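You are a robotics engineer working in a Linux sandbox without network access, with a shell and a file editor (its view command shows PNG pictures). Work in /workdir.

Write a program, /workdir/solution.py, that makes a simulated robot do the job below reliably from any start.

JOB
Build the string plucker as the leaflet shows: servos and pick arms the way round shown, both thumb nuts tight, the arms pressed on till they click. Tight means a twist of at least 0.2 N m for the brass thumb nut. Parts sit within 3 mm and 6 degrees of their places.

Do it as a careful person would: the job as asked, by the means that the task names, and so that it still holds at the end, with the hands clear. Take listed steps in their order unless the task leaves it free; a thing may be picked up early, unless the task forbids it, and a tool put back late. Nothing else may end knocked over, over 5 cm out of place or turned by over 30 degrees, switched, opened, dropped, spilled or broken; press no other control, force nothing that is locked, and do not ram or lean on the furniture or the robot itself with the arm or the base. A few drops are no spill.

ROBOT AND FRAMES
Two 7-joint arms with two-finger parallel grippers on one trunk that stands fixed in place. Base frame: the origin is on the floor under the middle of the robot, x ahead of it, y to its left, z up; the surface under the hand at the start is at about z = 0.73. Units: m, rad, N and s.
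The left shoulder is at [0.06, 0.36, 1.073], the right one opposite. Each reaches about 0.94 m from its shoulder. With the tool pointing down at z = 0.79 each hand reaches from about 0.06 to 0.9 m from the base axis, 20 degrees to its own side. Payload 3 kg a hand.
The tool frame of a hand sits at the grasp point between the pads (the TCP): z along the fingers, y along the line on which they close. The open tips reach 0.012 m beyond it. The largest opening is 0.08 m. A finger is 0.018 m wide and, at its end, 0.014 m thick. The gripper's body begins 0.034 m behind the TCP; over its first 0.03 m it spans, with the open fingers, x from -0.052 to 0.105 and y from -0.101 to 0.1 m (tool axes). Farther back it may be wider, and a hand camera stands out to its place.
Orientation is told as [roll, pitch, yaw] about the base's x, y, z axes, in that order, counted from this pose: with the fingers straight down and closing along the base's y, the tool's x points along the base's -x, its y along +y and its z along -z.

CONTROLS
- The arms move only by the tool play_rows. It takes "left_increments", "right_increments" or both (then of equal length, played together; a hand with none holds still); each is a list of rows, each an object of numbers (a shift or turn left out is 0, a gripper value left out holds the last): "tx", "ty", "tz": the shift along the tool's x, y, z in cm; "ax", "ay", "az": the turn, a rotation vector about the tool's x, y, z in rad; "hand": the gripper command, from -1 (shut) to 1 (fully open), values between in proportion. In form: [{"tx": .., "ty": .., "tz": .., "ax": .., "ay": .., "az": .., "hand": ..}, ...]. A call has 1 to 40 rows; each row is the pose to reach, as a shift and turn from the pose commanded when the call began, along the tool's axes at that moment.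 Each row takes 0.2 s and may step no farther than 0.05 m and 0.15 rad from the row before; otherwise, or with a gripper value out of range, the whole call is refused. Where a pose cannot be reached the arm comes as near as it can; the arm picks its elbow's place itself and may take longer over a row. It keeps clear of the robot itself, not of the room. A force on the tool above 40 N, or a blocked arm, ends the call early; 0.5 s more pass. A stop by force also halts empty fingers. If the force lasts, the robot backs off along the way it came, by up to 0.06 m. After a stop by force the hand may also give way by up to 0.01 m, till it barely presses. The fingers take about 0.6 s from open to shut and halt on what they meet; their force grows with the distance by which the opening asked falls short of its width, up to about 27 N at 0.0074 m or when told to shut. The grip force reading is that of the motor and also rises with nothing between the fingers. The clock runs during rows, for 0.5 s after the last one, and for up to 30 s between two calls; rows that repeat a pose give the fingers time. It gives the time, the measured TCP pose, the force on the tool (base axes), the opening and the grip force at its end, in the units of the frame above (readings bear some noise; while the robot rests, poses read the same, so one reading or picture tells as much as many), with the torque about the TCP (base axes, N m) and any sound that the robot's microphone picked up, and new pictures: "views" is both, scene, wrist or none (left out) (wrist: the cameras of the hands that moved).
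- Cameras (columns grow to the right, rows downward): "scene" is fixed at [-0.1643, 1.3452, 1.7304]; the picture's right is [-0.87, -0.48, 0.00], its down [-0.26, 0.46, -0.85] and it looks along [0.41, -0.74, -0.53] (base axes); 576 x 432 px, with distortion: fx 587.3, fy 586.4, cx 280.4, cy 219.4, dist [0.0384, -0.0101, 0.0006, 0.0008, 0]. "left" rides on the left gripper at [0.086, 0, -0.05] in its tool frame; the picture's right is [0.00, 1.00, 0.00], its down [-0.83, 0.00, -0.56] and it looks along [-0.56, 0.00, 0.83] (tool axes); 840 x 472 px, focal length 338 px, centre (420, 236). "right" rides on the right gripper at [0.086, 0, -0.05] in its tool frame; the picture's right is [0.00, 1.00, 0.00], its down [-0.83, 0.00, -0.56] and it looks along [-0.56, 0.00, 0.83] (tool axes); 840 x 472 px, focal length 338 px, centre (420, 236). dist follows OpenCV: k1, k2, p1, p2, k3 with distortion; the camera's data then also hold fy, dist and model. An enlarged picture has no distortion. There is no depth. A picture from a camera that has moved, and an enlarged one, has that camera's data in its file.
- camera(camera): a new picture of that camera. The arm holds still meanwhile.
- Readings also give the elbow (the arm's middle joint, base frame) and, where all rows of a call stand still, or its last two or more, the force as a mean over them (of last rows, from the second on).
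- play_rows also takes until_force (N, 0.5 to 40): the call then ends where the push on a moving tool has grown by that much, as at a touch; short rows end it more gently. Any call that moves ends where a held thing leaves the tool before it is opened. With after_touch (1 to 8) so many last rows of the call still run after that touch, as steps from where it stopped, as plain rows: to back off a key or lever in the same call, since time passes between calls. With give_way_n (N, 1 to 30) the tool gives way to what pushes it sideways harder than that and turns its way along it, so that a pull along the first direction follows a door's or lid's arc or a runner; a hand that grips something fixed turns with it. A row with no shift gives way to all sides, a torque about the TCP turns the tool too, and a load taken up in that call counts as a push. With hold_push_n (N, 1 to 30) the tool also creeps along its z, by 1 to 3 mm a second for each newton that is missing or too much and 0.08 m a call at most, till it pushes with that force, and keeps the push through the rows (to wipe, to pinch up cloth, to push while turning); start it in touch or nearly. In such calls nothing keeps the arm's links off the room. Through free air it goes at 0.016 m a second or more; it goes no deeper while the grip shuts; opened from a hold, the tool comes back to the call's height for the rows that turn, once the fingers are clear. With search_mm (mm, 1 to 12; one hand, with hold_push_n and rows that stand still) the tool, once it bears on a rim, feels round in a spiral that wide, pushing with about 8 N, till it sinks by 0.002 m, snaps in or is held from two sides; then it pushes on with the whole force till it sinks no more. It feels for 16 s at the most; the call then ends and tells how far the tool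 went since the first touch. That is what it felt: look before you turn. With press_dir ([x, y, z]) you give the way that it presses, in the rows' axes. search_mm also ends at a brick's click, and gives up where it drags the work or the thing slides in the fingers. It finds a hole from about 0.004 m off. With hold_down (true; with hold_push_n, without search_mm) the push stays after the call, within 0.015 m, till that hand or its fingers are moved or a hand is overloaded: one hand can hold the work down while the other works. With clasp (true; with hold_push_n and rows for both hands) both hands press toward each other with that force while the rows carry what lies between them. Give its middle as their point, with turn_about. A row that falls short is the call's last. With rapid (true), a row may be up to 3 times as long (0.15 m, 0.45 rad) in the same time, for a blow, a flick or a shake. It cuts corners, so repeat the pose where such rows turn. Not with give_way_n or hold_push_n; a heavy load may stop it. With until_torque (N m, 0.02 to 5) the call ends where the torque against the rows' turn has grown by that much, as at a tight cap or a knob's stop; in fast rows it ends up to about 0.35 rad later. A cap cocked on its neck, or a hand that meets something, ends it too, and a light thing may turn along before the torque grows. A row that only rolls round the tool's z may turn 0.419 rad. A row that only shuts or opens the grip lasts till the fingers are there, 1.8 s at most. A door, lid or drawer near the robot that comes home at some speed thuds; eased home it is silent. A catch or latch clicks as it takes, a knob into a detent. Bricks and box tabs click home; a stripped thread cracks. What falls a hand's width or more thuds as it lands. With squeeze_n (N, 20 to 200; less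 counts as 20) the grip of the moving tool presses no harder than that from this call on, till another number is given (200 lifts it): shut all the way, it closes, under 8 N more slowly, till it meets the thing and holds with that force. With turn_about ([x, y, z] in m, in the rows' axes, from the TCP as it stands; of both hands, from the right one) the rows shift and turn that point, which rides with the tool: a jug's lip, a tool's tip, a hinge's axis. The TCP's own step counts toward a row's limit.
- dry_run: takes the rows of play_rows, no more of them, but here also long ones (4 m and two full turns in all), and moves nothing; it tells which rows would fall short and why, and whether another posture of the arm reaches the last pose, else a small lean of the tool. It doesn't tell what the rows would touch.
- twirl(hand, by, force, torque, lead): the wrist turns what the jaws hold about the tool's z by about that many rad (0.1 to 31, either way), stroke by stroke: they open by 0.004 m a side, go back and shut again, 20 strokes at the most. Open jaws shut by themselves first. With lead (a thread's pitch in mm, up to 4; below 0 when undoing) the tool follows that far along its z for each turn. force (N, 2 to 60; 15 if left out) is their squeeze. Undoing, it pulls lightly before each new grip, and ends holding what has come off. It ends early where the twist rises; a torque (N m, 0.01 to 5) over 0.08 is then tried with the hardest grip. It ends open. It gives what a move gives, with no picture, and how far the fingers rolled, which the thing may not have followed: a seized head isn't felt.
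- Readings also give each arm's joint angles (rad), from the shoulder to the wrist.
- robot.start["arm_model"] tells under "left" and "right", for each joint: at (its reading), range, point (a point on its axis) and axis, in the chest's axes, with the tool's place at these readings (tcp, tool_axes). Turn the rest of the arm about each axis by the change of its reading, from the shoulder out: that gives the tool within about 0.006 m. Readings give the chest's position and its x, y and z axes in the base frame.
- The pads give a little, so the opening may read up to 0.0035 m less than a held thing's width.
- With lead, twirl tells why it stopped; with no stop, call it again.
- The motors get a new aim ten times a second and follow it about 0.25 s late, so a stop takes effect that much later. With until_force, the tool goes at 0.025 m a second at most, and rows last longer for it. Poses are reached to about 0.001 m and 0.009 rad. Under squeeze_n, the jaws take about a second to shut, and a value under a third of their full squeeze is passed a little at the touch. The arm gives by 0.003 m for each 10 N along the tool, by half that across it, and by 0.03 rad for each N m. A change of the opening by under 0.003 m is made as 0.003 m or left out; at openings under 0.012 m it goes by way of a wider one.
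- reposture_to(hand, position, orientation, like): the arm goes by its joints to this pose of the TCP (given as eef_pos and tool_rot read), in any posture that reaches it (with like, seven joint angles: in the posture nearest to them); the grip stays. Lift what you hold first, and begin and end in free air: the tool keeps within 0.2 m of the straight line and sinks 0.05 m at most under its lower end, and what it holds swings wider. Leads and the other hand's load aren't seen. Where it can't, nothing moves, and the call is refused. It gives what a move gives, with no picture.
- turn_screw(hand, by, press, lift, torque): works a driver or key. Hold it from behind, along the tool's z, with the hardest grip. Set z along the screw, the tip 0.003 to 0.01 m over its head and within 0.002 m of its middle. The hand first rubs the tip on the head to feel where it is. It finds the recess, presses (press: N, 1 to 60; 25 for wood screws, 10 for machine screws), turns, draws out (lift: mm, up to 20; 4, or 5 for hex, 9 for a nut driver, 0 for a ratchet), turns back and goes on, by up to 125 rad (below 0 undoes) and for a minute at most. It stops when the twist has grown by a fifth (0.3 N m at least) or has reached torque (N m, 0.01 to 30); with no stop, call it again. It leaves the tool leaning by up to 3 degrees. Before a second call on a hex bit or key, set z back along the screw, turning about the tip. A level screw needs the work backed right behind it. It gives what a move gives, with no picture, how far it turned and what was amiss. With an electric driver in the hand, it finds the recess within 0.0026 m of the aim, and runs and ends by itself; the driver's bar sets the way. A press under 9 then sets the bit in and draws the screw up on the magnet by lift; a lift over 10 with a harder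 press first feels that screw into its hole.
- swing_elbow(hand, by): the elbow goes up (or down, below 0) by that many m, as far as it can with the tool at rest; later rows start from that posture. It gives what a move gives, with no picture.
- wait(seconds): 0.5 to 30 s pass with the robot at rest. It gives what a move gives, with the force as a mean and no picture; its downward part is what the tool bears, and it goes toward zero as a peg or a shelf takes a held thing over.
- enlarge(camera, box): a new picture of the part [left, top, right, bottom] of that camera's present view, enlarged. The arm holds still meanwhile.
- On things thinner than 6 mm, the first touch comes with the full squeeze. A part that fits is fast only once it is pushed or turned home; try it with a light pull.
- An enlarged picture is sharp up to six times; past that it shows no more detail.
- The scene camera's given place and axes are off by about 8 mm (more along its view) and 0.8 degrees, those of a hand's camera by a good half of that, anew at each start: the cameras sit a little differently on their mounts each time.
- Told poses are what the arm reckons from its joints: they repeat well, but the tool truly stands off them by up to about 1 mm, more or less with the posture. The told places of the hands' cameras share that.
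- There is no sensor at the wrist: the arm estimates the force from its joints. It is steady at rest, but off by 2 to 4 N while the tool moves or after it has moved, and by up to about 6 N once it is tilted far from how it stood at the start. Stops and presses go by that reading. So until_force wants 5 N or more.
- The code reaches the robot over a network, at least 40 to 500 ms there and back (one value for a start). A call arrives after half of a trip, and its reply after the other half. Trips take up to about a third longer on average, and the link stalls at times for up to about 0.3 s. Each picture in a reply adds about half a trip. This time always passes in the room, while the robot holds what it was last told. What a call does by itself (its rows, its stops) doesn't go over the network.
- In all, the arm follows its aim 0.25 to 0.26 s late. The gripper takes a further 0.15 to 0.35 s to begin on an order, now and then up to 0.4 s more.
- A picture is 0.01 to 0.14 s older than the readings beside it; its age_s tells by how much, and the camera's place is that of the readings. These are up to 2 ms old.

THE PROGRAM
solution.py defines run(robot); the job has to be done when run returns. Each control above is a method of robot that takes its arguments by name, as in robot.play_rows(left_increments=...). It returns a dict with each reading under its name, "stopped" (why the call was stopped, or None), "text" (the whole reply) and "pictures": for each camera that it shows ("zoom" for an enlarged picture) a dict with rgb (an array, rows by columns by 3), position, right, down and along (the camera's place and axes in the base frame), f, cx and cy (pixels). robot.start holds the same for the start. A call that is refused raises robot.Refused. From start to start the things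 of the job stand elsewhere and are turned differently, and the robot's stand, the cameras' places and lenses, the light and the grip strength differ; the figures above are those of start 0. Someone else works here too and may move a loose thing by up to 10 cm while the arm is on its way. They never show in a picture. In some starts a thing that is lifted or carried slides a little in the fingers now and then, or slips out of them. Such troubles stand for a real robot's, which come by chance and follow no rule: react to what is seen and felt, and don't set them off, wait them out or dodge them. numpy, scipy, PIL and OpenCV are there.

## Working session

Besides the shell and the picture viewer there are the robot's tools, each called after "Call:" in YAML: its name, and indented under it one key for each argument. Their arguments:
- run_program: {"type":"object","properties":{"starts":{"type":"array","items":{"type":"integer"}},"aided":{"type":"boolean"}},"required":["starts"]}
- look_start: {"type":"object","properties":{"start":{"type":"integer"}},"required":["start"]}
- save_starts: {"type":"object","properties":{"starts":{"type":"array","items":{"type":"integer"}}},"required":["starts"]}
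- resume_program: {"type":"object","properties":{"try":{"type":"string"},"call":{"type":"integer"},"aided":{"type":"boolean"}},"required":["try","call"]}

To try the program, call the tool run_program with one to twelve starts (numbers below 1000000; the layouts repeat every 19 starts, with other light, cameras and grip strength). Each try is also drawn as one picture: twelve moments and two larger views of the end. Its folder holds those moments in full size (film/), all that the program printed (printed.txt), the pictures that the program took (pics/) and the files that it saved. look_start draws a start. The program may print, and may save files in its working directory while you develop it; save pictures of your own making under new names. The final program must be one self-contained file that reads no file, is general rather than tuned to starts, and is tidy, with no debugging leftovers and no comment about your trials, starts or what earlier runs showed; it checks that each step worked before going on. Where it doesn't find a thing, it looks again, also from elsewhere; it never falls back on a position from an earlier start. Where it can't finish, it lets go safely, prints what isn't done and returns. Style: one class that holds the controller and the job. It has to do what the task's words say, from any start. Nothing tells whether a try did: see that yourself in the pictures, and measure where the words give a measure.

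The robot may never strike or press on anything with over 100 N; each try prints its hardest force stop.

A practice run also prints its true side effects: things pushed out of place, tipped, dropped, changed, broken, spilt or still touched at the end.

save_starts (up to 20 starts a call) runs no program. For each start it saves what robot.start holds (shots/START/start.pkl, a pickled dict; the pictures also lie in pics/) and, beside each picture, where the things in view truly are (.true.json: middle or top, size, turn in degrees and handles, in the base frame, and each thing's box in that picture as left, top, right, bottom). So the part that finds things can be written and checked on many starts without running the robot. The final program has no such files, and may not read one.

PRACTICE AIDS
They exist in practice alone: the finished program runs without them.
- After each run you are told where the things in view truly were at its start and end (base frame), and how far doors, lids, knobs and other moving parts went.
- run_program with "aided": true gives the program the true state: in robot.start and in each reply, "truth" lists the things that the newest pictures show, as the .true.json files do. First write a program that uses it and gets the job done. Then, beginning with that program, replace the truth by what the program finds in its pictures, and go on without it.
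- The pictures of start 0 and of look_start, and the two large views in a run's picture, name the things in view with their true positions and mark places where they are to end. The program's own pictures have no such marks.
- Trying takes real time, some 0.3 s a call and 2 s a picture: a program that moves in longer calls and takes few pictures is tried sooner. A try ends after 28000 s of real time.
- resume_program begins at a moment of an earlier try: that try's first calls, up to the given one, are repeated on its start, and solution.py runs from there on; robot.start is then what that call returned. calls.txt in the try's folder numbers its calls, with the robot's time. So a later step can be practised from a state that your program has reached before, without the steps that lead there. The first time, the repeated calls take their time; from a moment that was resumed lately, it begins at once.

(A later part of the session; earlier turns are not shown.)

```bash
cd /workdir && cat p6.py
```

```text
    # ------------------------------------------------------------ the job

    def misfit(self, part, seat):
        """How far the part is from its seat, whether it is on its way in, and whether it sits right."""
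        pose = inv(self.frame @ seat) @ part.pose
        side, height, lean = norm(pose[:2, 3]), pose[2, 3], lean_of(pose)
        yaw = 0.0 if part.kind == "nut" else abs(yaw_of(pose))
        engaged = side < 3.5 and height < ENTRY[part.kind] + 2 and lean < 0.2 and yaw < 0.2
        sits = (side < 2.5 and height < (2.8 if part.kind in ARMS else 1.8)
                and yaw < 0.09 and lean < (0.015 if part.kind == "plate" else 0.09))
        return SimpleNamespace(height=height, yaw=yaw, engaged=engaged, sits=sits)

    def inspect(self, part, seat):
        """Looks at a part that was let go over its seat and gives its misfit."""
        kind, before = part.kind, self.frame
        view = self.look_down(carry(self.frame, seat[:3, 3]))
        seats = [seat @ shift(z=height) for height in (0, 3, 6, 10.5, 14)]
        stayed = self.track_assembly(view, [[(kind, raised)] for raised in seats[:4 if kind == "plate" else 1]])
        spread = [0.3, 0.3, 3, 0.03, 0.03, 1e-4] if kind == "nut" else [0.7, 0.7, 3, 0.03, 0.03, 0.1]
        guesses = [self.frame @ raised @ turn(z=spin) for raised, spin in product(seats, SPINS.get(kind, [0]))]
        part.score, part.pose = best(fit_bodies([view], [(kind, guess)], self.assembly(self.frame), guess, spread, 3)
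                                     for guess in guesses)
        if not stayed and kind != "plate":
            self.relocate_frame(view)
            part.pose = self.frame @ inv(before) @ part.pose
            raise RuntimeError("the frame has moved")
        if not (stayed and part.score > SURE[kind] or self.examine(part)):
            self.lose(part)
        if self.lost is not None or not self.misfit(part, seat).engaged:
            raise RuntimeError(f"the {kind} part is not on its seat")
        return self.misfit(part, seat)

    def press(self, point, force):
        """Presses on a point with the shut fingertips, and tells whether a click was heard."""
        cloud, ways = self.obstacles(), []
        for hand, yaw, tilt in product(HANDS, np.arange(4) * np.pi / 2, (0, 0.2, -0.2)):
            tool = self.frame @ tool_pose(*point + 8 * UP, yaw, tilt) @ shift(5.7 * np.sign(tilt), 0, -9)
            ease = 3 * min(clearance(tool, hand_boxes(0), cloud), 3) - strain(hand, tool) - 25 * abs(tilt)
            ways.append((ease + (3 + tool[:3, 0] @ self.tool(hand)[:3, 0]) * (hand == self.hand), hand, tool))
        _, hand, target = best(ways)
        self.travel(hand, shift(z=14) @ target)
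        self.grip(hand, 0)
        self.settle(hand, target, 0.8)
        self.play(hand, [{}] * 12, hold_push_n=force, press_dir=(-target[2, :3]).tolist())
        clicked = any(sound in str(self.reply.get("heard")) for sound in ("snap", "click"))
        self.settle(hand, shift(z=20) @ target, 3)
        return clicked

    def fasten_flat(self, part, seat):
        """Works a servo or the plate down where it has not dropped home by itself."""
        for point in [(-33, 0, 12.8), (33, 0, 12.8)] if part.kind == "plate" else [(-8, 0, 30)]:
            if self.inspect(part, seat).sits:
                return True
            self.press(carry(inv(self.frame) @ part.pose, np.array(point)), 12)
        return self.inspect(part, seat).sits

    def fasten_arm(self, part, seat):
        if self.inspect(part, seat).yaw > 0.07:
            return False
        clicked = any(self.press(carry(seat, 14 * UP), force) for force in (27, 30))
        if not self.inspect(part, seat).sits:
            if not clicked:
                return False
            self.flaws.append(f"one {part.kind} arm sits askew")
        if not clicked:
            self.flaws.append(f"one {part.kind} arm was not heard to click")
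        return True

    def free_sweep(self, hand, place, most):
        """The yaws between which the open hand can turn at this place, clockwise and by most rad at most."""
        cloud, boxes = self.obstacles(), hand_boxes(34)
        cloud = cloud[(norm((cloud - place)[:, :2], axis=1) > 16) & (cloud[:, 2] > place[2] - 12)]
        _, yaw, twist = lean_and_yaw(hand, tool_pose(*place))
        twists = np.arange(-2.4, 2.41, 0.1)
        tools = [tool_pose(*place, yaw - twist + other) for other in twists]
        free = [clearance(tool, boxes[:6], cloud) > 2.5 and clearance(tool, boxes[6:], cloud) > 6 for tool in tools]
        spans = [(twists[last], twists[first]) for first, last in combinations(range(len(free)), 2)
                 if all(free[first:last + 1]) and twists[last] - twists[first] < most + 0.01]
        if not spans:
            raise RuntimeError("there is no room to turn the nut")
        return yaw - twist + np.array(max(spans, key=lambda span: span[0] - span[1] - abs(sum(span)) / 20))

    def stroke(self, hand, start, end):
        """Grips the nut, turns it and lets go; gives the twist, which is what the wrist's reading drops by then."""
        self.settle(hand, start, 0.9, tries=2)
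        self.grip(hand, 0)
        if not 22 < self.opening(hand) < 27:
            raise RuntimeError("the fingers missed the nut")
        if not self.follow(hand, between(hand, self.tool(hand), end) + [end]):
            raise RuntimeError("the hand was held up at the nut")
        loaded = self.reply[f"{hand}_wrist_torque"][2]
        self.grip(hand, 34)
        return loaded - self.reply[f"{hand}_wrist_torque"][2]

    def run_down(self, hand, seat, height):
        """Spins the nut down from that height, with the fingertips above the servos."""
        def place(lift):
            return carry(self.frame @ seat, (18 + max(lift, 4)) * UP)

        first, last = self.free_sweep(hand, place(0), 3.0)
        self.go(hand, tool_pose(*place(height), first), 34)
        for lift in np.arange(height, -0.7, (last - first) / (2 * np.pi) * PITCH):
            self.stroke(hand, tool_pose(*place(lift), first), tool_pose(*place(lift - 1.5), last))

    def feel_top(self, hand, above):
        """The tool's height when its shut fingertips touch what is just under that pose."""
        self.go(hand, above)
        self.grip(hand, 0)
        for depth in (12, 6):
            self.lower(hand, depth, 6)
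        height = self.tool(hand)[2, 3]
        self.settle(hand, above, 0.8)
        return height

    def tighten(self, hand, seat):
        """Turns the nut on in short strokes with a deep grip; gives the twist that three of them have reached."""
        place = carry(self.frame @ seat, 13.3 * UP)
        first, last = self.free_sweep(hand, place, 1.1)
        place[2] = self.feel_top(hand, tool_pose(*place + 20 * UP, first)) - 13
        self.grip(hand, 34)
        twists, step = [0.0] * 3, min(0.3, (first - last) / 1.5)
        for yaw in first - step * np.arange(90) % (first - last - step):
            twists.append(self.stroke(hand, tool_pose(*place, yaw), tool_pose(*place, yaw - step)))
            if sorted(twists)[-3] > 1.1 * TIGHT:
                break
        return sorted(twists)[-3]

    def fasten_nut(self, part, seat):
        for _ in range(4):
            height = self.inspect(part, seat).height
            if height < 1.5:
                break
            self.run_down(self.hand, seat, min(height, THREAD))
        else:
            raise RuntimeError("the nut does not run down")
        twist = self.tighten(self.hand, seat)
        if twist < TIGHT:
            self.flaws.append(f"a thumb nut took a twist of only {twist:.2f} N m")
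        return True

    def mount_part(self, kind, seat):
        """One go at getting a part of this kind onto its seat, from wherever the last go left off."""
        if self.lost is not None:
            place, self.lost = self.lost, None
            self.locate(kind, place)
        part = next((part for part in self.loose
                     if part.kind == kind and not part.misses and self.misfit(part, seat).engaged), None)
        if part is None:
            if not self.held and not self.pick(self.choose(kind, seat)):
                return
            plan = self.current
            if plan.spot is not None or sum(other is plan for other in self.failed) > 1:
                self.put_down(plan.spot)
                return
            self.line_up(plan.seat)
            self.insert(plan.seat)
            part = self.release({"servo": 8, "plate": 6, "nut": 8}.get(kind, 4))
        fasten = self.fasten_arm if kind in ARMS else self.fasten_nut if kind == "nut" else self.fasten_flat
        if not fasten(part, seat):
            part.misses, part.examined = 1, True
            raise RuntimeError(f"the {kind} part does not sit right")
        self.forget(part)
        self.built.append((kind, seat))
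        self.failed.clear()

    def recover(self):
        """Gets the hand clear after a setback and notes where a part was lost."""
        hand, held = self.hand, self.held
        self.grip(hand, 0 if held else self.opening(hand) + 6)
        if held and self.opening(hand) < 3:
            self.held = None
            self.lose(new_part(held.kind, self.tool(hand) @ held.pose))
        elif self.current:
            self.failed.append(self.current)
        self.rise(hand, max(0, TABLE + 100 - self.tool(hand)[2, 3]))

    def attempt(self, step, *arguments):
        try:
            step(*arguments)
        except (RuntimeError, ValueError, cv2.error, self.robot.Refused) as setback:
            print(f"Setback: {setback}.")
            with suppress(self.robot.Refused):
                self.recover()

    def build(self):
        for _ in range(2):
            if not self.loose:
                self.attempt(self.get_bearings)
        goes = 0
        while self.frame is not None and len(self.built) < len(SEATS) and goes < 20:
            count = len(self.built)
            self.attempt(self.mount_part, *SEATS[count])
            goes = goes + 1 if len(self.built) == count else 0
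        for _ in range(3):
            if self.held:
                self.attempt(self.put_down)
        for hand in sorted(HANDS, key=lambda hand: hand != self.hand):
            self.attempt(self.go, hand, self.home[hand])
        missing = [f"{self.wanted(kind)} x {kind} not mounted" for kind in KEY_COLOURS if self.wanted(kind)]
        print(f"Not done: {'; '.join(missing + self.flaws)}." if missing or self.flaws else "The plucker is built.")


def run(robot):
    Plucker(robot).build()
```

```bash
cd /workdir && cat p3.py
```

```text
class Plucker:
    """The controller and the job."""

    # Hand, then x, y, z, yaw and tilt of the tool: two rounds of places to look at the table from.
    VIEWPOINTS = ([("left", 550, 240, 1030, 0, 0.45), ("left", 720, 240, 1030, 0, 0.3),
                   ("left", 620, 0, 1050, 0, 0.35), ("right", 660, 0, 1030, 0, -0.3),
                   ("right", 720, -240, 1030, 0, 0.3), ("right", 550, -240, 1030, 0, 0.45)],
                  [("right", 600, -380, 1000, -0.3, 0.35), ("right", 750, -350, 1000, 0, 0.1),
                   ("right", 740, -110, 1000, 0, 0.15), ("right", 540, -90, 1000, 0.2, 0.4),
                   ("left", 540, 90, 1000, -0.2, 0.4), ("left", 740, 110, 1000, 0, 0.15),
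                   ("left", 750, 350, 1000, 0, 0.1), ("left", 600, 380, 1000, 0.3, 0.35)])

    def __init__(self, robot):
        self.robot = robot
        self.reply = robot.start
        self.bias = {hand: np.zeros(6) for hand in HANDS}
        self.home = {hand: self.tool(hand) for hand in HANDS}
        self.mount = {hand: CAMERA for hand in HANDS}
        self.white = {}
        self.frame = None
        self.leaflet = None
        self.loose = []
        self.built = []
        self.held = None
        self.lost = None
        self.hand = "left"
        self.current = None
        self.failed = []
        self.flaws = []

    # ------------------------------------------------------------ moving

    def tool(self, hand):
        """The tool's pose; its readings are brought into line with the place that its camera reports."""
        pose = np.eye(4)
        pose[:3, :3] = Rotation.from_euler("xyz", self.reply[f"{hand}_tool_rot"]).as_matrix()
        place = 1000 * np.array(self.reply[f"{hand}_eef_pos"])
        return shift(*place) @ from_vector(self.bias[hand]) @ pose @ DOWN

    def opening(self, hand):
        return 1000 * self.reply[f"{hand}_opening"]

    def play(self, hand, rows, **options):
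        """Plays the rows and tells whether they ran to their end."""
        self.reply = self.robot.play_rows(**{f"{hand}_increments": rows}, **options)
        return not self.reply["stopped"] and "out of reach" not in self.reply["text"]

    def follow(self, hand, poses, opening=None, **options):
        for first in range(0, len(poses), 40):
            back = inv(self.tool(hand))
            steps = [to_vector(back @ pose) / [10, 10, 10, 1, 1, 1] for pose in poses[first:first + 40]]
            rows = [dict(zip(("tx", "ty", "tz", "ax", "ay", "az"), step.tolist())) for step in steps]
            if opening is not None:
                rows[-1 if len(rows) < 4 else -4]["hand"] = min(opening / 40 - 1, 1.0)
            if not self.play(hand, rows, **options):
                return False
        return True

    def move(self, hand, target, step=20.0, **options):
        return self.follow(hand, between(hand, self.tool(hand), target, step), **options)

    def settle(self, hand, target, within=0.4, lever=40.0, tries=3):
        """Repeats a move until the tool is there; lever is the length that its turn is weighed with."""
        for _ in range(tries):
            miss = to_vector(inv(self.tool(hand)) @ target)
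            if max(norm(miss[:3]), lever * norm(miss[3:])) < within:
                return
            self.move(hand, target)

    def grip(self, hand, opening):
        self.play(hand, [{"hand": min(opening / 40 - 1, 1.0)}] * 2)

    def bodies(self, without=None):
        """All that is known to stand on the table, as (kind, pose)."""
        bodies = [(part.kind, part.pose) for part in self.loose if part is not without]
        if self.leaflet is not None:
            bodies.append(("leaflet", self.leaflet))
        return bodies + (self.assembly(self.frame) if self.frame is not None else [])

    def assembly(self, frame, addition=()):
        return [("frame", frame)] + [(kind, frame @ seat) for kind, seat in [*self.built, *addition]]

    def obstacles(self, without=None):
        clouds = [carry(pose, MODELS[kind].cloud) for kind, pose in self.bodies(without)]
        return np.concatenate(clouds + [WALLS[:0] if self.leaflet is None else carry(self.leaflet, WALLS)])

    def go(self, hand, target, opening=None):
        """Goes up, across and down, as high as it takes for the hand and its load to clear everything."""
        start, cloud = self.tool(hand), self.obstacles()
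        boxes = hand_boxes(max(self.opening(hand), opening or 0))
        boxes[0, 0, 1] = boxes[1, 0, 1]
        if self.held and self.held.hand == hand:
            load = carry(self.held.pose, MODELS[self.held.kind].cloud)
            boxes = np.r_[boxes, [[load.min(0), load.max(0)]]]
        for height in np.arange(min(start[2, 3], target[2, 3], 1050), 1070, 12):
            rise, fall = (shift(z=max(0, height - pose[2, 3])) @ pose for pose in (start, target))
            if all(clearance(pose, boxes, cloud) > 12 and lowest(pose, boxes) > TABLE + 15
                   for pose in between(hand, rise, fall, 20.0)):
                break
        legs = [(start, rise, 20.0), (rise, fall, 35.0 if self.held else 45.0), (fall, target, 20.0)]
        poses = [pose for a, b, step in legs if not np.allclose(a, b) for pose in between(hand, a, b, step) + [b]]
        if not self.follow(hand, poses, opening):
            raise RuntimeError(f"the {hand} hand was held up: {self.reply['stopped'] or 'out of reach'}")

    def park(self, hand):
        bound = -350 if self.leaflet is None else self.leaflet[1, 3] - 440
        target = tool_pose(630, max(450 * HANDS[hand], bound), 1020)
        if norm((self.tool(hand) - target)[:3, 3]) > 20:
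            self.go(hand, target)

    def travel(self, hand, target, opening=None):
        self.park("left" if hand == "right" else "right")
        self.hand = hand
        if abs(self.reply[f"{hand}_joint angles"][2]) > 0.6:
            self.reply = self.robot.swing_elbow(hand=hand, by=0.1)
        self.go(hand, target, opening)

    # ------------------------------------------------------------ seeing

    def make_view(self, hand, picture):
        told = shift(*1000 * np.array(picture["position"]))
        told[:3, :3] = Rotation.from_matrix(np.c_[picture["right"], picture["down"], picture["along"]]).as_matrix()
        tool = told @ inv(CAMERA)
        self.bias[hand] = np.zeros(6)
        read = self.tool(hand)
        self.bias[hand] = np.r_[tool[:3, 3] - read[:3, 3], to_vector(tool @ inv(read))[3:]]
        image = cv2.GaussianBlur(np.asarray(picture["rgb"], np.float32), (0, 0), 0.7)
        if hand not in self.white:
            pixels = image[::4, ::4].reshape(-1, 3) + 3
            self.white[hand] = np.median(pixels / pixels.mean(1, keepdims=True), axis=0)
        fingers = [("finger", tool @ side @ shift(y=self.opening(hand) / 2)) for side in headings(2)]
        return SimpleNamespace(hand=hand, tool=tool, pose=tool @ self.mount[hand], focal=picture["f"], image=image,
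                               centre=np.array([picture["cx"], picture["cy"]]) - 0.5, white=self.white[hand],
                               fingers=fingers, opening=self.opening(hand), maps={})

    def look(self, hand):
        self.play(hand, [{}], views="wrist")
        return self.make_view(hand, self.reply["pictures"][hand])

    def look_closer(self, view, point, zoom):
        """An enlarged view of the point, from where the camera that took the given view is now."""
        hand = view.hand
        self.play(hand, [{}])
        whole = SimpleNamespace(**{**vars(view), "pose": self.tool(hand) @ self.mount[hand]})
        size = np.array(view.image.shape[1::-1])
        half = size / zoom / 2
        centre = np.clip(project(whole, point), half, size - half)
        box = [int(edge) for edge in np.r_[centre - half, centre + half]]
        return self.make_view(hand, self.robot.enlarge(camera=hand, box=box)["pictures"]["zoom"])

    def look_around(self, hand, point, height=130.0):
        """Yields views of the point from different sides, the easiest first."""
        cloud, found, sides = self.obstacles(), [], []
        for heading, back in product(headings(12), (20, 70, 140, 220)):
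            tool = shift(*point) @ heading @ tool_pose(-back, 0, height + back / 3, 0, -max(0, back - 70) / 500)
            cost = strain(hand, tool) + back / 50 + abs(to_vector(heading)[5]) / 4
            if cost < np.inf and clearance(tool, hand_boxes(80), cloud) > 20:
                found.append((cost, tool))
        for _, tool in sorted(found, key=itemgetter(0)):
            side = unit((tool @ CAMERA)[:3, 3] - point)
            if len(sides) < 3 and all(side @ other < 0.8 for other in sides):
                sides.append(side)
                self.travel(hand, tool, None if self.held else 80)
                yield self.look(hand)

    def look_down(self, point):
        """A close view of the point: from over where the hand is, else with the hand that gets there best."""
        tool = self.tool(self.hand)
        if norm((tool[:3, 3] - point)[:2]) < 60:
            self.settle(self.hand, shift(z=TABLE + 108 - tool[2, 3]) @ tool, 4)
            return self.look(self.hand)
        for view in self.look_around(nearer_hand(point), point, TABLE + 108 - point[2]):
            return view
        raise RuntimeError("the frame is out of reach")
```

```bash
cd /workdir && cat p5.py
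```

```text
    # ------------------------------------------------------------ planning

    def effort(self, hand, grasp, pose, cloud, gap):
        """What speaks against holding a part at this pose so, with the jaws wider by gap; infinite if impossible."""
        tool = pose @ grasp.pose
        cost = strain(hand, tool)
        if cost == np.inf:
            return cost
        boxes = hand_boxes(min(grasp.width + gap, 80))
        room = min(clearance(tool, boxes[:6], cloud), clearance(tool, boxes[6:], cloud) - 2,
                   lowest(tool, boxes[6:]) - TABLE - 3)
        cost += grasp.cost + 1.5 * sum(plan.hand == hand and abs(plan.grasp.pose - grasp.pose)[:3, :3].max() < 0.15
                                       for plan in self.failed)
        return cost + 6 / (room + 1) if room > 0.8 and lowest(tool, boxes) > TABLE - 1 else np.inf

    def seat_efforts(self, kind, seat, cloud):
        """For each hand and grasp that can mount a part there: (effort, the seat as it is to be turned)."""
        efforts = {}
        for hand, (index, grasp) in product(HANDS, enumerate(GRASPS[kind])):
            if grasp.drop is not None and abs(grasp.tilt) <= {"nut": 0, "plate": 0.8}.get(kind, 0.4):
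                seats = [seat @ heading for heading in headings(6 if kind == "nut" else 1)]
                options = [(self.effort(hand, grasp, self.frame @ shift(z=grasp.drop) @ turned, cloud, 3), turned)
                           for turned in seats]
                efforts[hand, index] = min(options, key=lambda option: option[0])
        return {key: option for key, option in efforts.items() if option[0] < np.inf}

    def pick_efforts(self, kind, pose, cloud, keys=None):
        keys = product(HANDS, range(len(GRASPS[kind]))) if keys is None else keys
        efforts = {(hand, index): self.effort(hand, GRASPS[kind][index], pose, cloud, 11) for hand, index in keys}
        return {key: effort for key, effort in efforts.items() if effort < np.inf}

    def free_spots(self, kind, cloud, near):
        """Places on the bare table with room for such a part and the fingers, the handiest first."""
        grid = np.array(list(product(np.arange(400.0, 800, 20), np.arange(-320.0, 321, 20))))
        room = KDTree(cloud[:, :2]).query(grid)[0] - (150 if kind == "plate" else 40)
        costs = norm(grid - near[:2], axis=1) - 6 * np.minimum(room, 30)
        spots = []
        for index in np.argsort(costs):
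            if room[index] > 0 and all(norm(grid[index] - spot) > 70 for spot in spots):
                spots.append(grid[index])
        return spots[:8]

    def plan(self, parts, seat):
        """The easiest way to get one of the parts to its seat: straight there, or else by way of a free spot."""
        kind, plans = parts[0].kind, []
        for by_spot in (False, True):
            for part in parts:
                cloud = self.obstacles(part)
                seats, picks = self.seat_efforts(kind, seat, cloud), self.pick_efforts(kind, part.pose, cloud)
                if by_spot:
                    ways = self.ways_by_spot(part, picks, seats, cloud, carry(self.frame, seat[:3, 3]))
                else:
                    ways = [(picks[key] + seats[key][0], key, seats[key][1], None) for key in picks if key in seats]
                plans += [SimpleNamespace(cost=cost + 5 * part.misses, part=part, hand=hand, grasp=GRASPS[kind][index],
                                          seat=turned, spot=spot) for cost, (hand, index), turned, spot in ways]
                if by_spot and ways:
                    break
            if any(plan.cost < 9 for plan in plans):
                break
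        return min(plans, key=lambda plan: plan.cost, default=None)

    def ways_by_spot(self, part, picks, seats, cloud, goal):
        ways = []
        for place in self.free_spots(part.kind, cloud, np.array([560, (part.pose[1, 3] + goal[1]) / 4])):
            for heading in headings(1 if part.kind == "nut" else 8):
                spot = shift(*place, TABLE) @ heading @ shift(-MODELS[part.kind].middle[0])
                onward = [effort + seats[key][0]
                          for key, effort in self.pick_efforts(part.kind, spot, cloud, seats).items()]
                if onward:
                    drops = self.pick_efforts(part.kind, spot, cloud, sorted(picks, key=picks.get)[:8])
                    ways += [(4 + max(picks[key] + effort, min(onward)) + effort / 10, key, None, spot)
                             for key, effort in drops.items()]
            if any(way[0] < 8 for way in ways):
                break
        return ways

    def plan_righting(self, part):
        """A way to take the part from however it lies and to set it on a free spot, as upright as can be."""
        cloud, options = self.obstacles(part), []
        near = cloud[norm(cloud - part.pose[:3, 3], axis=1) < 60]
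        for grasp in pinches(part.kind, part.pose):
            tool, boxes = part.pose @ grasp.pose, hand_boxes(grasp.width + grasp.gap)
            if lowest(tool, boxes) > TABLE + 0.5 and clearance(tool, boxes[:4], near) > 1.3:
                options.append((*set_down(part.kind, grasp), grasp))
        options.sort(key=lambda option: option[0] + option[2].cost)
        ways = ((cost + self.effort(hand, grasp, part.pose, cloud, grasp.gap + 1), hand, grasp, pose)
                for (cost, pose, grasp), hand in product(options, HANDS))
        ways = sorted(islice((way for way in ways if way[0] < np.inf), 60), key=itemgetter(0))
        for cost, hand, grasp, pose in ways:
            spot = self.find_spot(hand, grasp, part, pose)
            if spot is not None:
                return SimpleNamespace(cost=cost, part=part, hand=hand, grasp=grasp, seat=None, spot=spot)
        return None

    def find_spot(self, hand, grasp, part, pose):
        """That pose, moved to a free spot where the hand can let go of the part and take it anew; else None."""
        cloud = self.obstacles(part)
        for place in self.free_spots(part.kind, cloud, np.array([560, part.pose[1, 3] / 2]))[:3]:
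            spots = []
            for spot in (shift(*place) @ heading @ pose for heading in headings(8)):
                tool = spot @ grasp.pose
                from_other_side = min(strain(hand, tool @ turn(y=-1.5 * tool[2, 0])), 2)
                spots.append((-self.effort(hand, grasp, spot, cloud, 11) - from_other_side, spot))
            ease, spot = best(spots)
            if ease > -np.inf:
                return spot
        return None

    # ------------------------------------------------------------ handling

    def candidates(self, kind):
        """The parts of this kind that are most surely there; any that do not lie flat are dealt with first."""
        parts = [part for part in self.loose if part.kind == kind]
        parts = sorted(parts, key=lambda part: 0.1 * part.misses - part.score)[:self.wanted(kind)]
        parts = [part for part in parts if part.score > min(0.65, parts[0].score - 0.01)]
        return [part for part in parts if not lies_flat(part.pose)] or parts

    def choose(self, kind, seat):
        """A plan for the next part of this kind; short of one, it looks again, from close by and all over the table."""
        for viewpoints in ([], *self.VIEWPOINTS, None):
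            parts = self.candidates(kind)
            plan = parts and (self.plan(parts, seat) or self.plan_righting(parts[0]))
            if plan and (plan.part.score > 0.6 or viewpoints is None):
                return plan
            for view in self.survey(viewpoints or []):
                self.note_parts(view)
            for place in [part.pose[:3, 3] for part in self.candidates(kind)[:1]]:
                for view in self.look_around(nearer_hand(place), place):
                    self.note_parts(view)
        raise RuntimeError(f"no {kind} part is within reach")

    def pick(self, plan):
        """Looks at the part from close by and picks it up; False if things are no longer as planned."""
        hand, part, grasp = plan.hand, plan.part, plan.grasp
        planned, opening = part.pose, grasp.width + grasp.gap
        self.current = plan
        self.travel(hand, planned @ shift(*40 * grasp.above) @ grasp.pose, opening)
        if not self.confirm(self.look(hand), part):
            return False
        moved = to_vector(inv(planned) @ part.pose)
        if (norm(moved[:3]) > 12 or norm(moved[3:]) > 0.3
                or self.effort(hand, grasp, part.pose, self.obstacles(part), grasp.gap - 1) == np.inf):
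            return False
        target, above = part.pose @ grasp.pose, part.pose @ shift(*24 * grasp.above) @ grasp.pose
        self.move(hand, above)
        self.settle(hand, above, 1.0)
        if not any(self.move(hand, target, 3.0, until_force=8) for _ in range(2)):
            raise RuntimeError(f"the fingers did not get down to the {part.kind} part")
        self.settle(hand, target, 0.7, tries=2)
        self.grip(hand, 0)
        if not -3.5 < self.opening(hand) - grasp.width < 1.5:
            part.misses += 1
            self.grip(hand, opening + 4)
            raise RuntimeError(f"the fingers did not get hold of the {part.kind} part")
        pose = inv(self.tool(hand)) @ part.pose
        centred = shift(y=-(pose @ grasp.pose)[1, 3]) @ pose
        self.held = SimpleNamespace(hand=hand, kind=part.kind, pose=centred, grasp=grasp)
        self.forget(part)
        self.rise(hand, 20)
        self.check_hold()
        return True

    def rise(self, hand, height):
        self.move(hand, shift(z=height) @ self.tool(hand), 12.0)

    def check_hold(self):
        if self.opening(self.held.hand) < self.held.grasp.width - 5:
            raise RuntimeError(f"the {self.held.kind} part slipped")

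    def release(self, gap):
        """Opens the jaws by gap; the part counts as loose until it is found to sit right."""
        held, self.held = self.held, None
        self.loose.append(new_part(held.kind, self.tool(held.hand) @ held.pose))
        self.grip(held.hand, held.grasp.width + gap)
        return self.loose[-1]

    def lose(self, part):
        self.forget(part)
        self.lost = np.r_[carry(part.pose, MODELS[part.kind].middle)[:2], TABLE + 20]

    def actual_grasp(self):
        return SimpleNamespace(pose=inv(self.held.pose), width=self.held.grasp.width, cost=0)

    def put_down(self, spot=None):
        """Sets the held part down at the spot, else at a free one, else where it was taken from."""
        hand, part = self.held.hand, self.current.part
        spot = self.find_spot(hand, self.actual_grasp(), part, shift(z=TABLE)) if spot is None else spot
        spot = part.pose if spot is None else spot
        self.travel(hand, shift(z=45) @ spot @ inv(self.held.pose))
        self.check_hold()
        view = self.look(hand)
        known = self.track_load(view)
        self.note_parts(view)
        target = shift(z=-2 if lean_of(spot) < 0.01 else 0) @ spot @ inv(self.held.pose)
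        self.move(hand, shift(z=9) @ target, until_force=7)
        self.move(hand, target, 1.5, until_force=7)
        part = self.release(14)
        if not known or not lies_flat(part.pose):
            self.lose(part)
        self.rise(hand, 35)

    def has_room(self, seat):
        """Whether the held part sits as it was taken, or else leaves the hand room to mount it all the same."""
        held = self.held
        pose = self.frame @ shift(z=held.grasp.drop + 1) @ seat
        return (norm(to_vector(held.pose @ held.grasp.pose) * [1, 1, 1, 25, 25, 25]) < 4
                or self.effort(held.hand, self.actual_grasp(), pose, self.obstacles(), 0) < np.inf)

    def line_up(self, seat):
        """Brings the held part just over its seat, going by pictures that show both."""
        hand, kind = self.held.hand, self.held.kind

        def over(height):
            return self.frame @ shift(z=ENTRY[kind] + height) @ seat @ inv(self.held.pose)

        def take_in(view):
            self.check_hold()
            if not self.track_load(view) or not self.has_room(seat):
                raise RuntimeError(f"the {kind} part does not sit in the fingers as it should")
            if not self.track_assembly(view):
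                self.relocate_frame(view)
                raise RuntimeError("the frame has moved")

        self.travel(hand, over(14 if kind in ("plate", "nut") else 30))
        view = self.look(hand)
        take_in(view)
        self.move(hand, over(5), 8.0)
        take_in(self.look(hand) if kind == "plate"
                else self.look_closer(view, carry(self.frame @ seat, ENTRY[kind] * UP), 1.8))
        self.move(hand, over(3))
        self.settle(hand, over(1.5), 0.3, 140 if kind == "plate" else 20, 4)

    def height_over(self, seat):
        return (inv(self.frame @ seat) @ self.tool(self.held.hand) @ self.held.pose)[2, 3]

    def lower(self, hand, depth, force):
        """Goes straight down until that force is felt, by depth at most."""
        return self.move(hand, shift(z=-depth) @ self.tool(hand), 3.0, until_force=force)

    def wriggle(self, hand):
        """Rubs the held part round in ever smaller circles, with a light push, so that it finds its way."""
        centre = shift(z=-1.8) @ self.tool(hand)
        self.follow(hand, [shift(radius * np.cos(angle), radius * np.sin(angle)) @ centre
                           for angle, radius in enumerate(np.linspace(2.2, 0, 38))])

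    def insert(self, seat):
        """Lowers the held part until it is well on its way in; it feels for the way if it catches."""
        hand, kind = self.held.hand, self.held.kind
        engaged = max(ENGAGED[kind], self.held.grasp.drop + 1)
        self.check_hold()
        for go in range(3 if kind == "plate" else 2):
            if self.height_over(seat) > engaged:
                if go and kind == "plate":
                    self.wriggle(hand)
                self.lower(hand, self.height_over(seat) + 5, 7)
                self.check_hold()
        if self.height_over(seat) > engaged:
            self.play(hand, [{}] * 4, hold_push_n=10, search_mm=2, press_dir=(-self.tool(hand)[2, :3]).tolist())
        if not -3 < self.height_over(seat) < GUIDED[kind]:
            raise RuntimeError(f"the {kind} part did not go in")
```

```bash
cd /workdir && cat p4.py; cat dev.py build.sh sb.sh st.py
```

```text
    def remount(self, hand, correction, views):
        self.mount[hand] = correction @ self.mount[hand]
        for view in views:
            view.pose = view.tool @ self.mount[view.hand]

    def find_fingertips(self, hand, views, leeway):
        """Corrects where the camera sits on the hand, so that it sees the fingertips where they are."""
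        own = [SimpleNamespace(**{**vars(view), "pose": self.mount[hand]}) for view in views if view.hand == hand][-3:]
        shares = np.linspace(0, 1, 9)[:, None, None]
        points = (TIP_EDGES[:, 0] * (1 - shares) + TIP_EDGES[:, 1] * shares).reshape(-1, 3)
        directions = np.tile(unit(TIP_EDGES[:, 1] - TIP_EDGES[:, 0]), (2 * len(shares), 1))

        def fit(guess):
            def edges_of(view, motion):
                tip, pose = points + [0, view.opening / 2, 0], motion @ guess
                return carry(pose, np.r_[tip, tip * [1, -1, 1]]), directions @ pose[:3, :3].T

            score, motion = fit_edges(own, edges_of, guess, [4, 4, 4, 1e-4, 1e-4, 0.006], 3)
            return score, motion @ guess

        guesses = [shift(*CAMERA[:3, :3] @ np.multiply(steps, (4, 4, 9))) for steps in product(leeway, repeat=3)]
        self.remount(hand, inv(best(map(fit, guesses))[1]), views)

    def level_camera(self, hand, views):
        """Corrects how the camera is turned on the hand, so that it sees the frame lie level."""
        errors = []
        for view in self.look_around(hand, self.frame[:3, 3]):
            views.append(view)
            score, pose = self.search_assembly(view, [0], 15, 0.02)
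            if score > 0.65 and lean_of(pose) < 0.03:
                errors.append(np.cross(pose[:3, 2], UP) @ view.tool[:3, :3])
            if len(errors) == 2:
                break
        if errors:
            self.remount(hand, turn(*np.mean(errors, axis=0)), views)
            self.find_fingertips(hand, views, [0])
            self.track_assembly(views[-1])

    def level_frame(self, yaw=0.0):
        return shift(*self.frame[:2, 3], TABLE + BLOCK) @ turn(z=yaw_of(self.frame) + yaw)

    def search_assembly(self, view, yaws, reach, tilt=0.003):
        """The frame's best pose, turned by one of the yaws and slid by up to reach, after its score."""
        bare = SimpleNamespace(**{**vars(view), "fingers": []})
        results = [(0.0, self.frame)]
        for share, pose in match_edges(bare, self.assembly(np.eye(4)), map(self.level_frame, yaws), reach, 22)[:4]:
            for width, leeway in ((6, 0.001), (2, 0.002), (1.5, tilt)):
                score, pose = fit_bodies([view], self.assembly(pose), self.load(view), pose,
                                         [9, 9, 3, leeway, leeway, 0.1], width)
            shown = in_picture(view, outline(view, self.assembly(pose), 5, self.load(view))[0]).sum()
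            results.append((score * (share > 0.3 and shown > 80), pose))
        return best(results)

    def track_assembly(self, view, additions=((),)):
        """Fits the frame anew, with one of the additions on it; False if it is no longer where it was."""
        level = self.level_frame()
        fits = [fit_bodies([view], self.assembly(level, addition), self.load(view), level,
                           [4, 4, 1.5, 0.003, 0.003, 0.04], reach) for addition, reach in product(additions, (2, 5))]
        if best(fits)[0] < 0.8:
            score, pose = self.search_assembly(view, NEAR_YAWS, 120)
            fits.append((score - 0.05, pose))
        score, pose = best(fits)
        if score < 0.5 or norm(to_vector(inv(level) @ pose) * [1, 1, 1, 100, 100, 100]) > 10:
            return False
        self.frame = pose
        return True

    def find_frame(self, views):
        known, results = self.frame, [(0.68, self.frame)]
        for view in views:
            middle = meet_plane(view, view.centre, (TABLE + BLOCK) * UP)
            if middle[0] < 900 and best(results)[0] < 0.85:
                self.frame = shift(*middle)
                results.append(self.search_assembly(view, np.radians(np.arange(0, 360, 4)), 200))
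        self.frame = best(results)[1]
        return self.frame is not known

    def relocate_frame(self, view):
        """Finds the frame after it has moved: in this view, else from farther up, else anywhere on the table."""
        for view in chain([view], self.look_around(view.hand, self.frame[:3, 3], 170)):
            score, pose = self.search_assembly(view, NEAR_YAWS, 120)
            if score > 0.66:
                self.frame = pose
                return
        if not any(self.find_frame(self.survey(viewpoints)) for viewpoints in self.VIEWPOINTS):
            raise RuntimeError("the frame is nowhere to be seen")

    def find_leaflet(self, views):
        guesses = [shift(900, 0, TABLE) @ turn(z=yaw) for yaw in np.linspace(-0.2, 0.2, 21)]
        results = [(0.2, self.leaflet)]
        for view in views:
            if meet_plane(view, view.centre, TABLE * UP)[0] > 700:
                bare = SimpleNamespace(**{**vars(view), "fingers": []})
                share, pose = match_edges(bare, [("leaflet", np.eye(4))], guesses, 250, 18)[0]
                score, pose = fit_bodies([view], [("leaflet", pose)], [], pose, [9, 9, 1, 0.005, 0.005, 0.1], 6)
                results.append((share * score * (score > 0.6), pose))
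        self.leaflet = best(results)[1]
        return self.leaflet is not None

    def neighbours(self, view, point):
        """The bodies that may hide something at that point from the view."""
        ray = point + unit(view.pose[:3, 3] - point) * np.array([[20], [45]])
        return [(kind, pose) for kind, pose in self.bodies()
                if norm(carry(pose, MODELS[kind].middle) - point) > APART.get(kind, 0)
                and norm(carry(pose, MODELS[kind].cloud[::8])[:, None] - ray, axis=2).min() < 30] + self.load(view)

    def refine(self, view, kind, pose):
        """The part as it lies on the table near this pose, with a score from 0 to 1 for how well it fits."""
        model = MODELS[kind]
        middle = shift(*carry(pose, model.middle))
        blockers = self.neighbours(view, middle[:3, 3])
        yaws = {"nut": 0, "plate": 0.025}.get(kind, 0.1) * np.arange(-2, 3)
        guesses = [middle @ turn(z=yaw) @ inv(middle) @ pose for yaw in set(yaws)]
        pose = best(match_colours(view, kind, guesses, 12, UP, blockers))[1]
        spread = [3, 3, 0.6, 0.003, 0.003, 1e-4 if kind == "nut" else 0.15]
        edges, pose = fit_bodies([view], [(kind, pose)], blockers, middle, spread, 2.5 * model.pitch + 1)
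        colours = match_colours(view, kind, [pose], 2, UP, blockers)[0][0]
        score = (colours + edges) / 2 if colours > 0.35 and edges > 0.3 else 0.0
        return new_part(kind, pose, score)

    def identify(self, view, kind, spot):
        """The part of this kind that shows at the spot, tried both ways round, or None."""
        guesses = [shift(*spot) @ heading @ shift(*-MODELS[kind].middle)
                   for heading in headings({"nut": 1, "plate": 60}.get(kind, 24))]
        colours, pose = best(match_colours(view, kind, guesses, 70 if kind == "plate" else 25))
        if colours < 0.25:
            return None
        parts = [self.refine(view, kind, pose)]
        if kind != "nut":
            parts.append(self.refine(view, kind, parts[0].pose @ shift(24 * (kind in ARMS)) @ turn(z=np.pi)))
        return max((part for part in parts if part.score), key=lambda part: part.score, default=None)

    def note_parts(self, view):
        """Brings the list of parts that lie flat on the table up to date with what the view shows."""
        fixed = self.bodies()[len(self.loose):] + self.load(view)
        eye, seen = view.pose[:3, 3], []
        for kind in KEY_COLOURS:
            middle, apart = MODELS[kind].middle, APART[kind]
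            taken = [carry(pose, middle) for other, pose in fixed if other == kind]
            for spot in colour_spots(view, kind, TABLE + middle[2]) if self.wanted(kind) else []:
                if (not 250 < spot[0] < 1020 or abs(spot[1]) > 620 or hidden(view, spot[None], fixed)[0]
                        or any(norm(np.cross(unit(spot - eye), place - eye)) < apart + 5 for place in taken)):
                    continue
                new = self.identify(view, kind, spot)
                if new:
                    taken.append(carry(new.pose, middle))
                    part = next((old for old in self.loose
                                 if old.kind == kind and norm(carry(old.pose, middle) - taken[-1]) < apart), new)
                    if part is new:
                        self.loose.append(new)
                    elif new.score * in_sight(view, new, fixed) > min(part.score, 0.7) and lies_flat(part.pose):
                        part.pose, part.score = new.pose, new.score
                    seen.append(id(part))
        self.loose = [part for part in self.loose if id(part) in seen or not self.is_gone(view, part)]

    def is_gone(self, view, part):
        """Whether the part's place is in plain sight and shows nothing of its colour."""
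        points = carry(part.pose, MODELS[part.kind].cloud)
        if not in_picture(view, points).all() or in_sight(view, part, self.bodies(part) + self.load(view)) < 0.9:
            return False
        columns, rows = project(view, points).astype(int).T
        return (norm(points[0] - view.pose[:3, 3]) < 300
                and colour_map(view, KEY_COLOURS[part.kind])[rows, columns].mean() < 0.02)

    def fit_freely(self, views, part, pose, leeway=3.0):
        """The part's best pose near this one, wherever it rests, after its score."""
        model, blockers = MODELS[part.kind], self.bodies(part)
        for reach in (4, 2):
            edges, pose = fit_bodies(views, [(part.kind, pose)], blockers, shift(*carry(pose, model.middle)),
                                     [leeway] * 3 + [leeway / 30] * 3, reach * model.pitch + 1)
        colours = np.mean([match_colours(view, part.kind, [pose], 2, UP, blockers)[0][0] for view in views])
        return (colours + edges) / 2 * (carry(pose, model.cloud)[:, 2].min() > TABLE - 4), pose

    def examine(self, part):
        """Looks at the part from three sides to learn how it lies; tells whether it is there."""
        spot, known = carry(part.pose, MODELS[part.kind].middle), self.bodies(part)
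        views = [view if part.kind == "plate" else self.look_closer(view, spot, 2.2)
                 for view in self.look_around(self.hand, spot)]
        if len(views) < 2:
            return False
        guesses = match_attitudes([blanked(view, known) for view in views], part.kind, spot)
        score, pose = best(self.fit_freely(views, part, guess) for guess in guesses)
        if score > 0.6:
            part.pose, part.score, part.examined = pose, score, True
        return score > 0.6

    def locate(self, kind, place):
        """Looks round the place for a part that has got away."""
        tried = []
        for view in self.look_around(self.hand, place, 170):
            spots = colour_spots(blanked(view, self.bodies()), kind, place[2])
            for spot in sorted(spots, key=lambda spot: norm(spot - place))[:2]:
                if norm(spot - place) < 300 and all(norm(spot - other) > 25 for other in tried):
                    tried.append(spot)
                    part = new_part(kind, shift(*spot - MODELS[kind].middle))
                    if self.examine(part):
                        self.loose.append(part)
                        return

    def confirm(self, view, part):
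        """Brings the part's pose up to date from a close view; tells whether it lies as it was thought to."""
        if lies_flat(part.pose):
            part.score = min(part.score, 0.5)
            self.note_parts(view)
        else:
            part.score, part.pose = self.fit_freely([view], part, part.pose, 0.8)
        if part.score > (0.55 if part.examined else SURE[part.kind]):
            return True
        part.misses += 1
        if any(part is other for other in self.loose):
            self.examine(part)
        return False

    def forget(self, part):
        self.loose = [other for other in self.loose if other is not part]

    def wanted(self, kind):
        return sum(other == kind for other, _ in SEATS) - sum(other == kind for other, _ in self.built)

    def survey(self, viewpoints):
        views = []
        for hand, *place in viewpoints:
            self.travel(hand, tool_pose(*place), None if self.held else 80)
            views.append(self.look(hand))
        return views

    def get_bearings(self):
        """Calibrates the hands' cameras and finds the frame, the leaflet and the loose parts."""
        views = []
        for viewpoints in self.VIEWPOINTS:
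            fresh = self.survey(viewpoints)
            views += fresh
            for hand in HANDS:
                self.find_fingertips(hand, views, range(-2, 3))
            if self.find_leaflet(fresh) & (self.frame is not None or self.find_frame(fresh)):
                break
        if self.frame is None:
            raise RuntimeError("the frame is nowhere to be seen")
        for hand in reversed(HANDS):
            self.level_camera(hand, views)
        for view in views:
            self.note_parts(view)

    def load(self, view):
        return [(self.held.kind, view.tool @ self.held.pose)] if self.held and self.held.hand == view.hand else []

    def track_load(self, view):
        """Finds how the held part sits in the fingers now, and tells whether it shows there."""
        (kind, pose), = self.load(view)
        pads = view.tool @ shift(z=7)
        spun = [pose @ turn(z=spin) for spin in SPINS.get(kind, [0])[:5]]
        tilted = [pads @ turn(y=tilt) @ inv(pads) @ guess for tilt, guess in product(np.linspace(-0.6, 0.6, 13), spun)]
        matches = [guess for _, guess in ranked(match_colours(view, kind, tilted, 10, view.tool[:3, 0], []))]
        spread = [1.5, 0.7, 1.5, 0.015, 0.05, 1e-4 if kind == "nut" else 0.04]
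        (score, pose), *others = [fit_bodies([view], [(kind, guess)], self.assembly(self.frame), pads, spread, 2.5)
                                  for guess in spun + matches[:4]]
        score, pose = best([(score + 0.04, pose)] + others)
        if score > 0.78:
            self.held.pose = inv(view.tool) @ pose
        return score > 0.78


# ---- development wrapper
import pickle as _pk, time as _time, traceback as _tb
np.set_printoptions(precision=2, suppress=True, linewidth=620)
_log = None
def log(*a):
    global _log
    if _log is None: _log = open('log.txt', 'a')
    print(*[round(float(x), 2) if isinstance(x, (float, np.floating)) else x for x in a], file=_log, flush=True)
def vec(T): return to_vector(T) * [1, 1, 1, 57.3, 57.3, 57.3]
class _Rec:
    def __init__(s, r): s.r = r; s.start = r.start; s.Refused = r.Refused; s.n = 0
    def __getattr__(s, name):
        def f(**kw):
            out = getattr(s.r, name)(**kw); s.n += 1
            extra = {k: v for k, v in out.items() if not k.startswith(('left_', 'right_', 'chest', 'pic', 'text', 'time', 'stopped', 'truth')) and 'joints allow' not in k and 'stops so far' not in k}
            extra.pop(next((k for k in extra if 'times;' in k), 0), 0)
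            if (out.get('stopped') and 'as much as was asked' not in out['stopped']) or extra: log('   #%d' % s.n, name, str(out.get('stopped'))[:110], extra)
            return out
        return f
def _state(s):
    d = {k: x for k, x in vars(s).items() if k not in ('robot', 'reply', 'play')}
    return d
_mv = Plucker.make_view
def _make_view(s, hand, pic):
    v = _mv(s, hand, pic); v.n = s.robot.n
    d = {k: x for k, x in vars(v).items() if k not in ('image', 'maps')}
    d['jpg'] = cv2.imencode('.png', np.asarray(pic['rgb']))[1]
    d['state'] = _state(s)
    d['reply'] = {k: x for k, x in s.reply.items() if k != 'pictures'}
    _pk.dump(d, open('v%03d.pkl' % v.n, 'wb'))
    return v
Plucker.make_view = _make_view

_scores = []
_fb = fit_bodies
def fit_bodies(*a):
    r = _fb(*a); _scores.append(round(float(r[0]), 2)); return r
def _hook(name, after):
    f = getattr(Plucker, name)
    def g(s, *a, **k):
        del _scores[:]; before = SimpleNamespace(frame=s.frame, held=s.held and s.held.pose, t=_time.process_time())
        try: r = f(s, *a, **k)
        except RuntimeError as e: log('!! #%d' % s.robot.n, name, e, 'op', s.opening(s.hand)); raise
        except (ValueError, cv2.error, s.robot.Refused) as e: log('!!', _tb.format_exc()[-600:]); raise
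        after(s, before, r, *a); return r
    setattr(Plucker, name, g)
def _p(p): return '%s(%d,%d,%d)%.2f' % (p.kind[0], *vec(p.pose)[[0, 1, 5]], p.score)
_hook('get_bearings', lambda s, b, r: log('bearings cpu', _time.process_time() - b.t, vec(s.frame), s.leaflet is not None and vec(s.leaflet), [vec(m @ inv(CAMERA)) for m in s.mount.values()], *map(_p, s.loose)))
_hook('track_assembly', lambda s, b, r, *a: log('  #%d frame' % s.robot.n, _scores[:2] + [max(_scores)], vec(inv(b.frame) @ s.frame)))
_hook('track_load', lambda s, b, r, v: log('  #%d load' % s.robot.n, _scores, vec(s.held.pose @ s.held.grasp.pose), 'op', s.opening(s.held.hand)))
_hook('choose', lambda s, b, r, k, seat: log('#%d t=%d' % (s.robot.n, s.reply['time_s']), len(s.built), _p(r.part), r.hand, 'cost', r.cost, 'w', r.grasp.width, 'tilt', getattr(r.grasp, 'tilt', None), r.spot is not None and vec(r.spot), 'cpu', _time.process_time()))
_hook('pick', lambda s, b, r, p: log('  #%d pick' % s.robot.n, r, _p(p.part), 'z', p.part.pose[2, 3], r and vec(s.held.pose @ s.held.grasp.pose)))
_hook('insert', lambda s, b, r, seat: log('  #%d inserted' % s.robot.n, s.height_over(seat)))
_hook('inspect', lambda s, b, r, *a: log('  #%d inspect' % s.robot.n, [round(float(a[0].score), 2)], vec(inv(s.frame @ a[1]) @ a[0].pose), r.sits))
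_hook('relocate_frame', lambda s, b, r, *a: log('  #%d relocated' % s.robot.n, vec(s.frame)))
_hook('examine', lambda s, b, r, p: log('  #%d examine' % s.robot.n, r, _p(p), 'z', p.pose[2, 3] - TABLE, 'up', p.pose[2, :3], 'cpu', _time.process_time() - b.t))
_hook('press', lambda s, b, r, *a: log('  #%d press' % s.robot.n, a[-1], s.hand, 'lean %.2f' % lean_of(s.tool(s.hand) @ DOWN), r))
_hook('mount_part', lambda s, b, r, *a: 0)
_tw = []
_hook('stroke', lambda s, b, r, *a: _tw.append(r))
_hook('run_down', lambda s, b, r, *a: (log('   run', np.array(_tw)), _tw.clear()))
_hook('tighten', lambda s, b, r, *a: (log('   twists', np.array(_tw)), _tw.clear()))
_hook('line_up', lambda s, b, r, seat: log('  #%d lined' % s.robot.n, vec(inv(s.frame @ seat) @ s.tool(s.held.hand) @ s.held.pose)))
def run(robot):
    try: Plucker(_Rec(robot)).build()
    except Exception: log(_tb.format_exc()); print('CRASH')
def short(s):
    return ' | '.join(l for l in s.reply['text'].split('\n') if not any(k in l for k in ('eef_pos','tool_rot','joint angles','elbow','chest','mean force')) and not l.startswith('right_' if getattr(s,'_h','left')=='left' else 'left_'))
def trace(s):
    f = s.play
    def g(hand, rows, **o):
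        r = f(hand, rows, **o); T = inv(s.frame) @ s.tool(hand) @ DOWN
        log('     #%d' % s.robot.n, len(rows), T[:3, 3], 'yaw %.2f' % np.arctan2(T[1, 0], T[0, 0]), 'op', s.opening(hand), 'F', np.array(s.reply[hand + '_wrist_force']).round(0), 'T', np.array(s.reply[hand + '_wrist_torque']))
        return r
    s.play = g
_sb = []
_rc = Plucker.recover
def _recover(s):
    _sb.append(len(s.built))
    if _sb.count(len(s.built)) > 4: raise SystemError('too many setbacks')
    _rc(s)
Plucker.recover = _recover
cat p[1-9].py dev.py "$@" > solution.py && python -c "import ast;ast.parse(open('solution.py').read())"
# sh sb.sh RUN : setbacks with context
for d in runs/$1*; do echo "== $d"; grep -v "swing\|swung\|'heard': 'snap'" $d/log.txt | grep -B${2:-1} -A${3:-1} '^!!\|examine\|pick False\|Error' | grep -v '^--' | sed 's/; the commanded pose[^{[]*//; s/stopped in row/row/' | cut -c1-150; done
from off import *
import re
R=sorted(glob.glob('runs/'+sys.argv[1]+'*')); L=[l for r in R for l in open(r+'/log.txt')]
def arr(s): return np.array([float(x) for x in re.split('[ ,]+',s.strip()) if x])
def br(l): return [arr(x) for x in re.findall(r'\[([-\d., e]+)\]',l)]
P=lambda n,a: print(n,len(a),np.percentile(a,[0,1,5,50,95,100]) if len(a) else '')
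kind=None; D={}
for l in L:
    m=re.match(r'#\d+ t=\d+ \d+ (\w)',l)
    if m: kind={'o':'a','g':'a'}.get(m[1],m[1])
    if l.startswith('!!'): continue
    A=lambda k,v: D.setdefault((k,kind),[]).append(v)
    if ' load ' in l: A('load',br(l)[0].max())
    if ' frame [' in l and kind: A('frame',br(l)[0].max())
    if 'pick True' in l: A('pick',float(re.search(r'\)([\d.]+)',l)[1]))
    if 'inserted' in l: A('ins',float(l.split()[-1]))
    if ' inspect [' in l:
        b=br(l); A('insp',b[0].max()); A('side',norm(b[1][:2])); A('yaw',abs(b[1][5]))
        if 'True' in l and (kind!='a' or 'press' in prev2): A('z',b[1][2]); A('lean',norm(b[1][3:5]))
    if 'twists' in l: b=br(l); A('ntw',len(b[0]) if b else 45); b and A('tw',b[0].max())
    if ' press ' in l: A('press',l.split()[-1]=='True')
    if 'frame [' not in l: prev2=l
for k in sorted(D): P(k,np.array(D[k],float))
```

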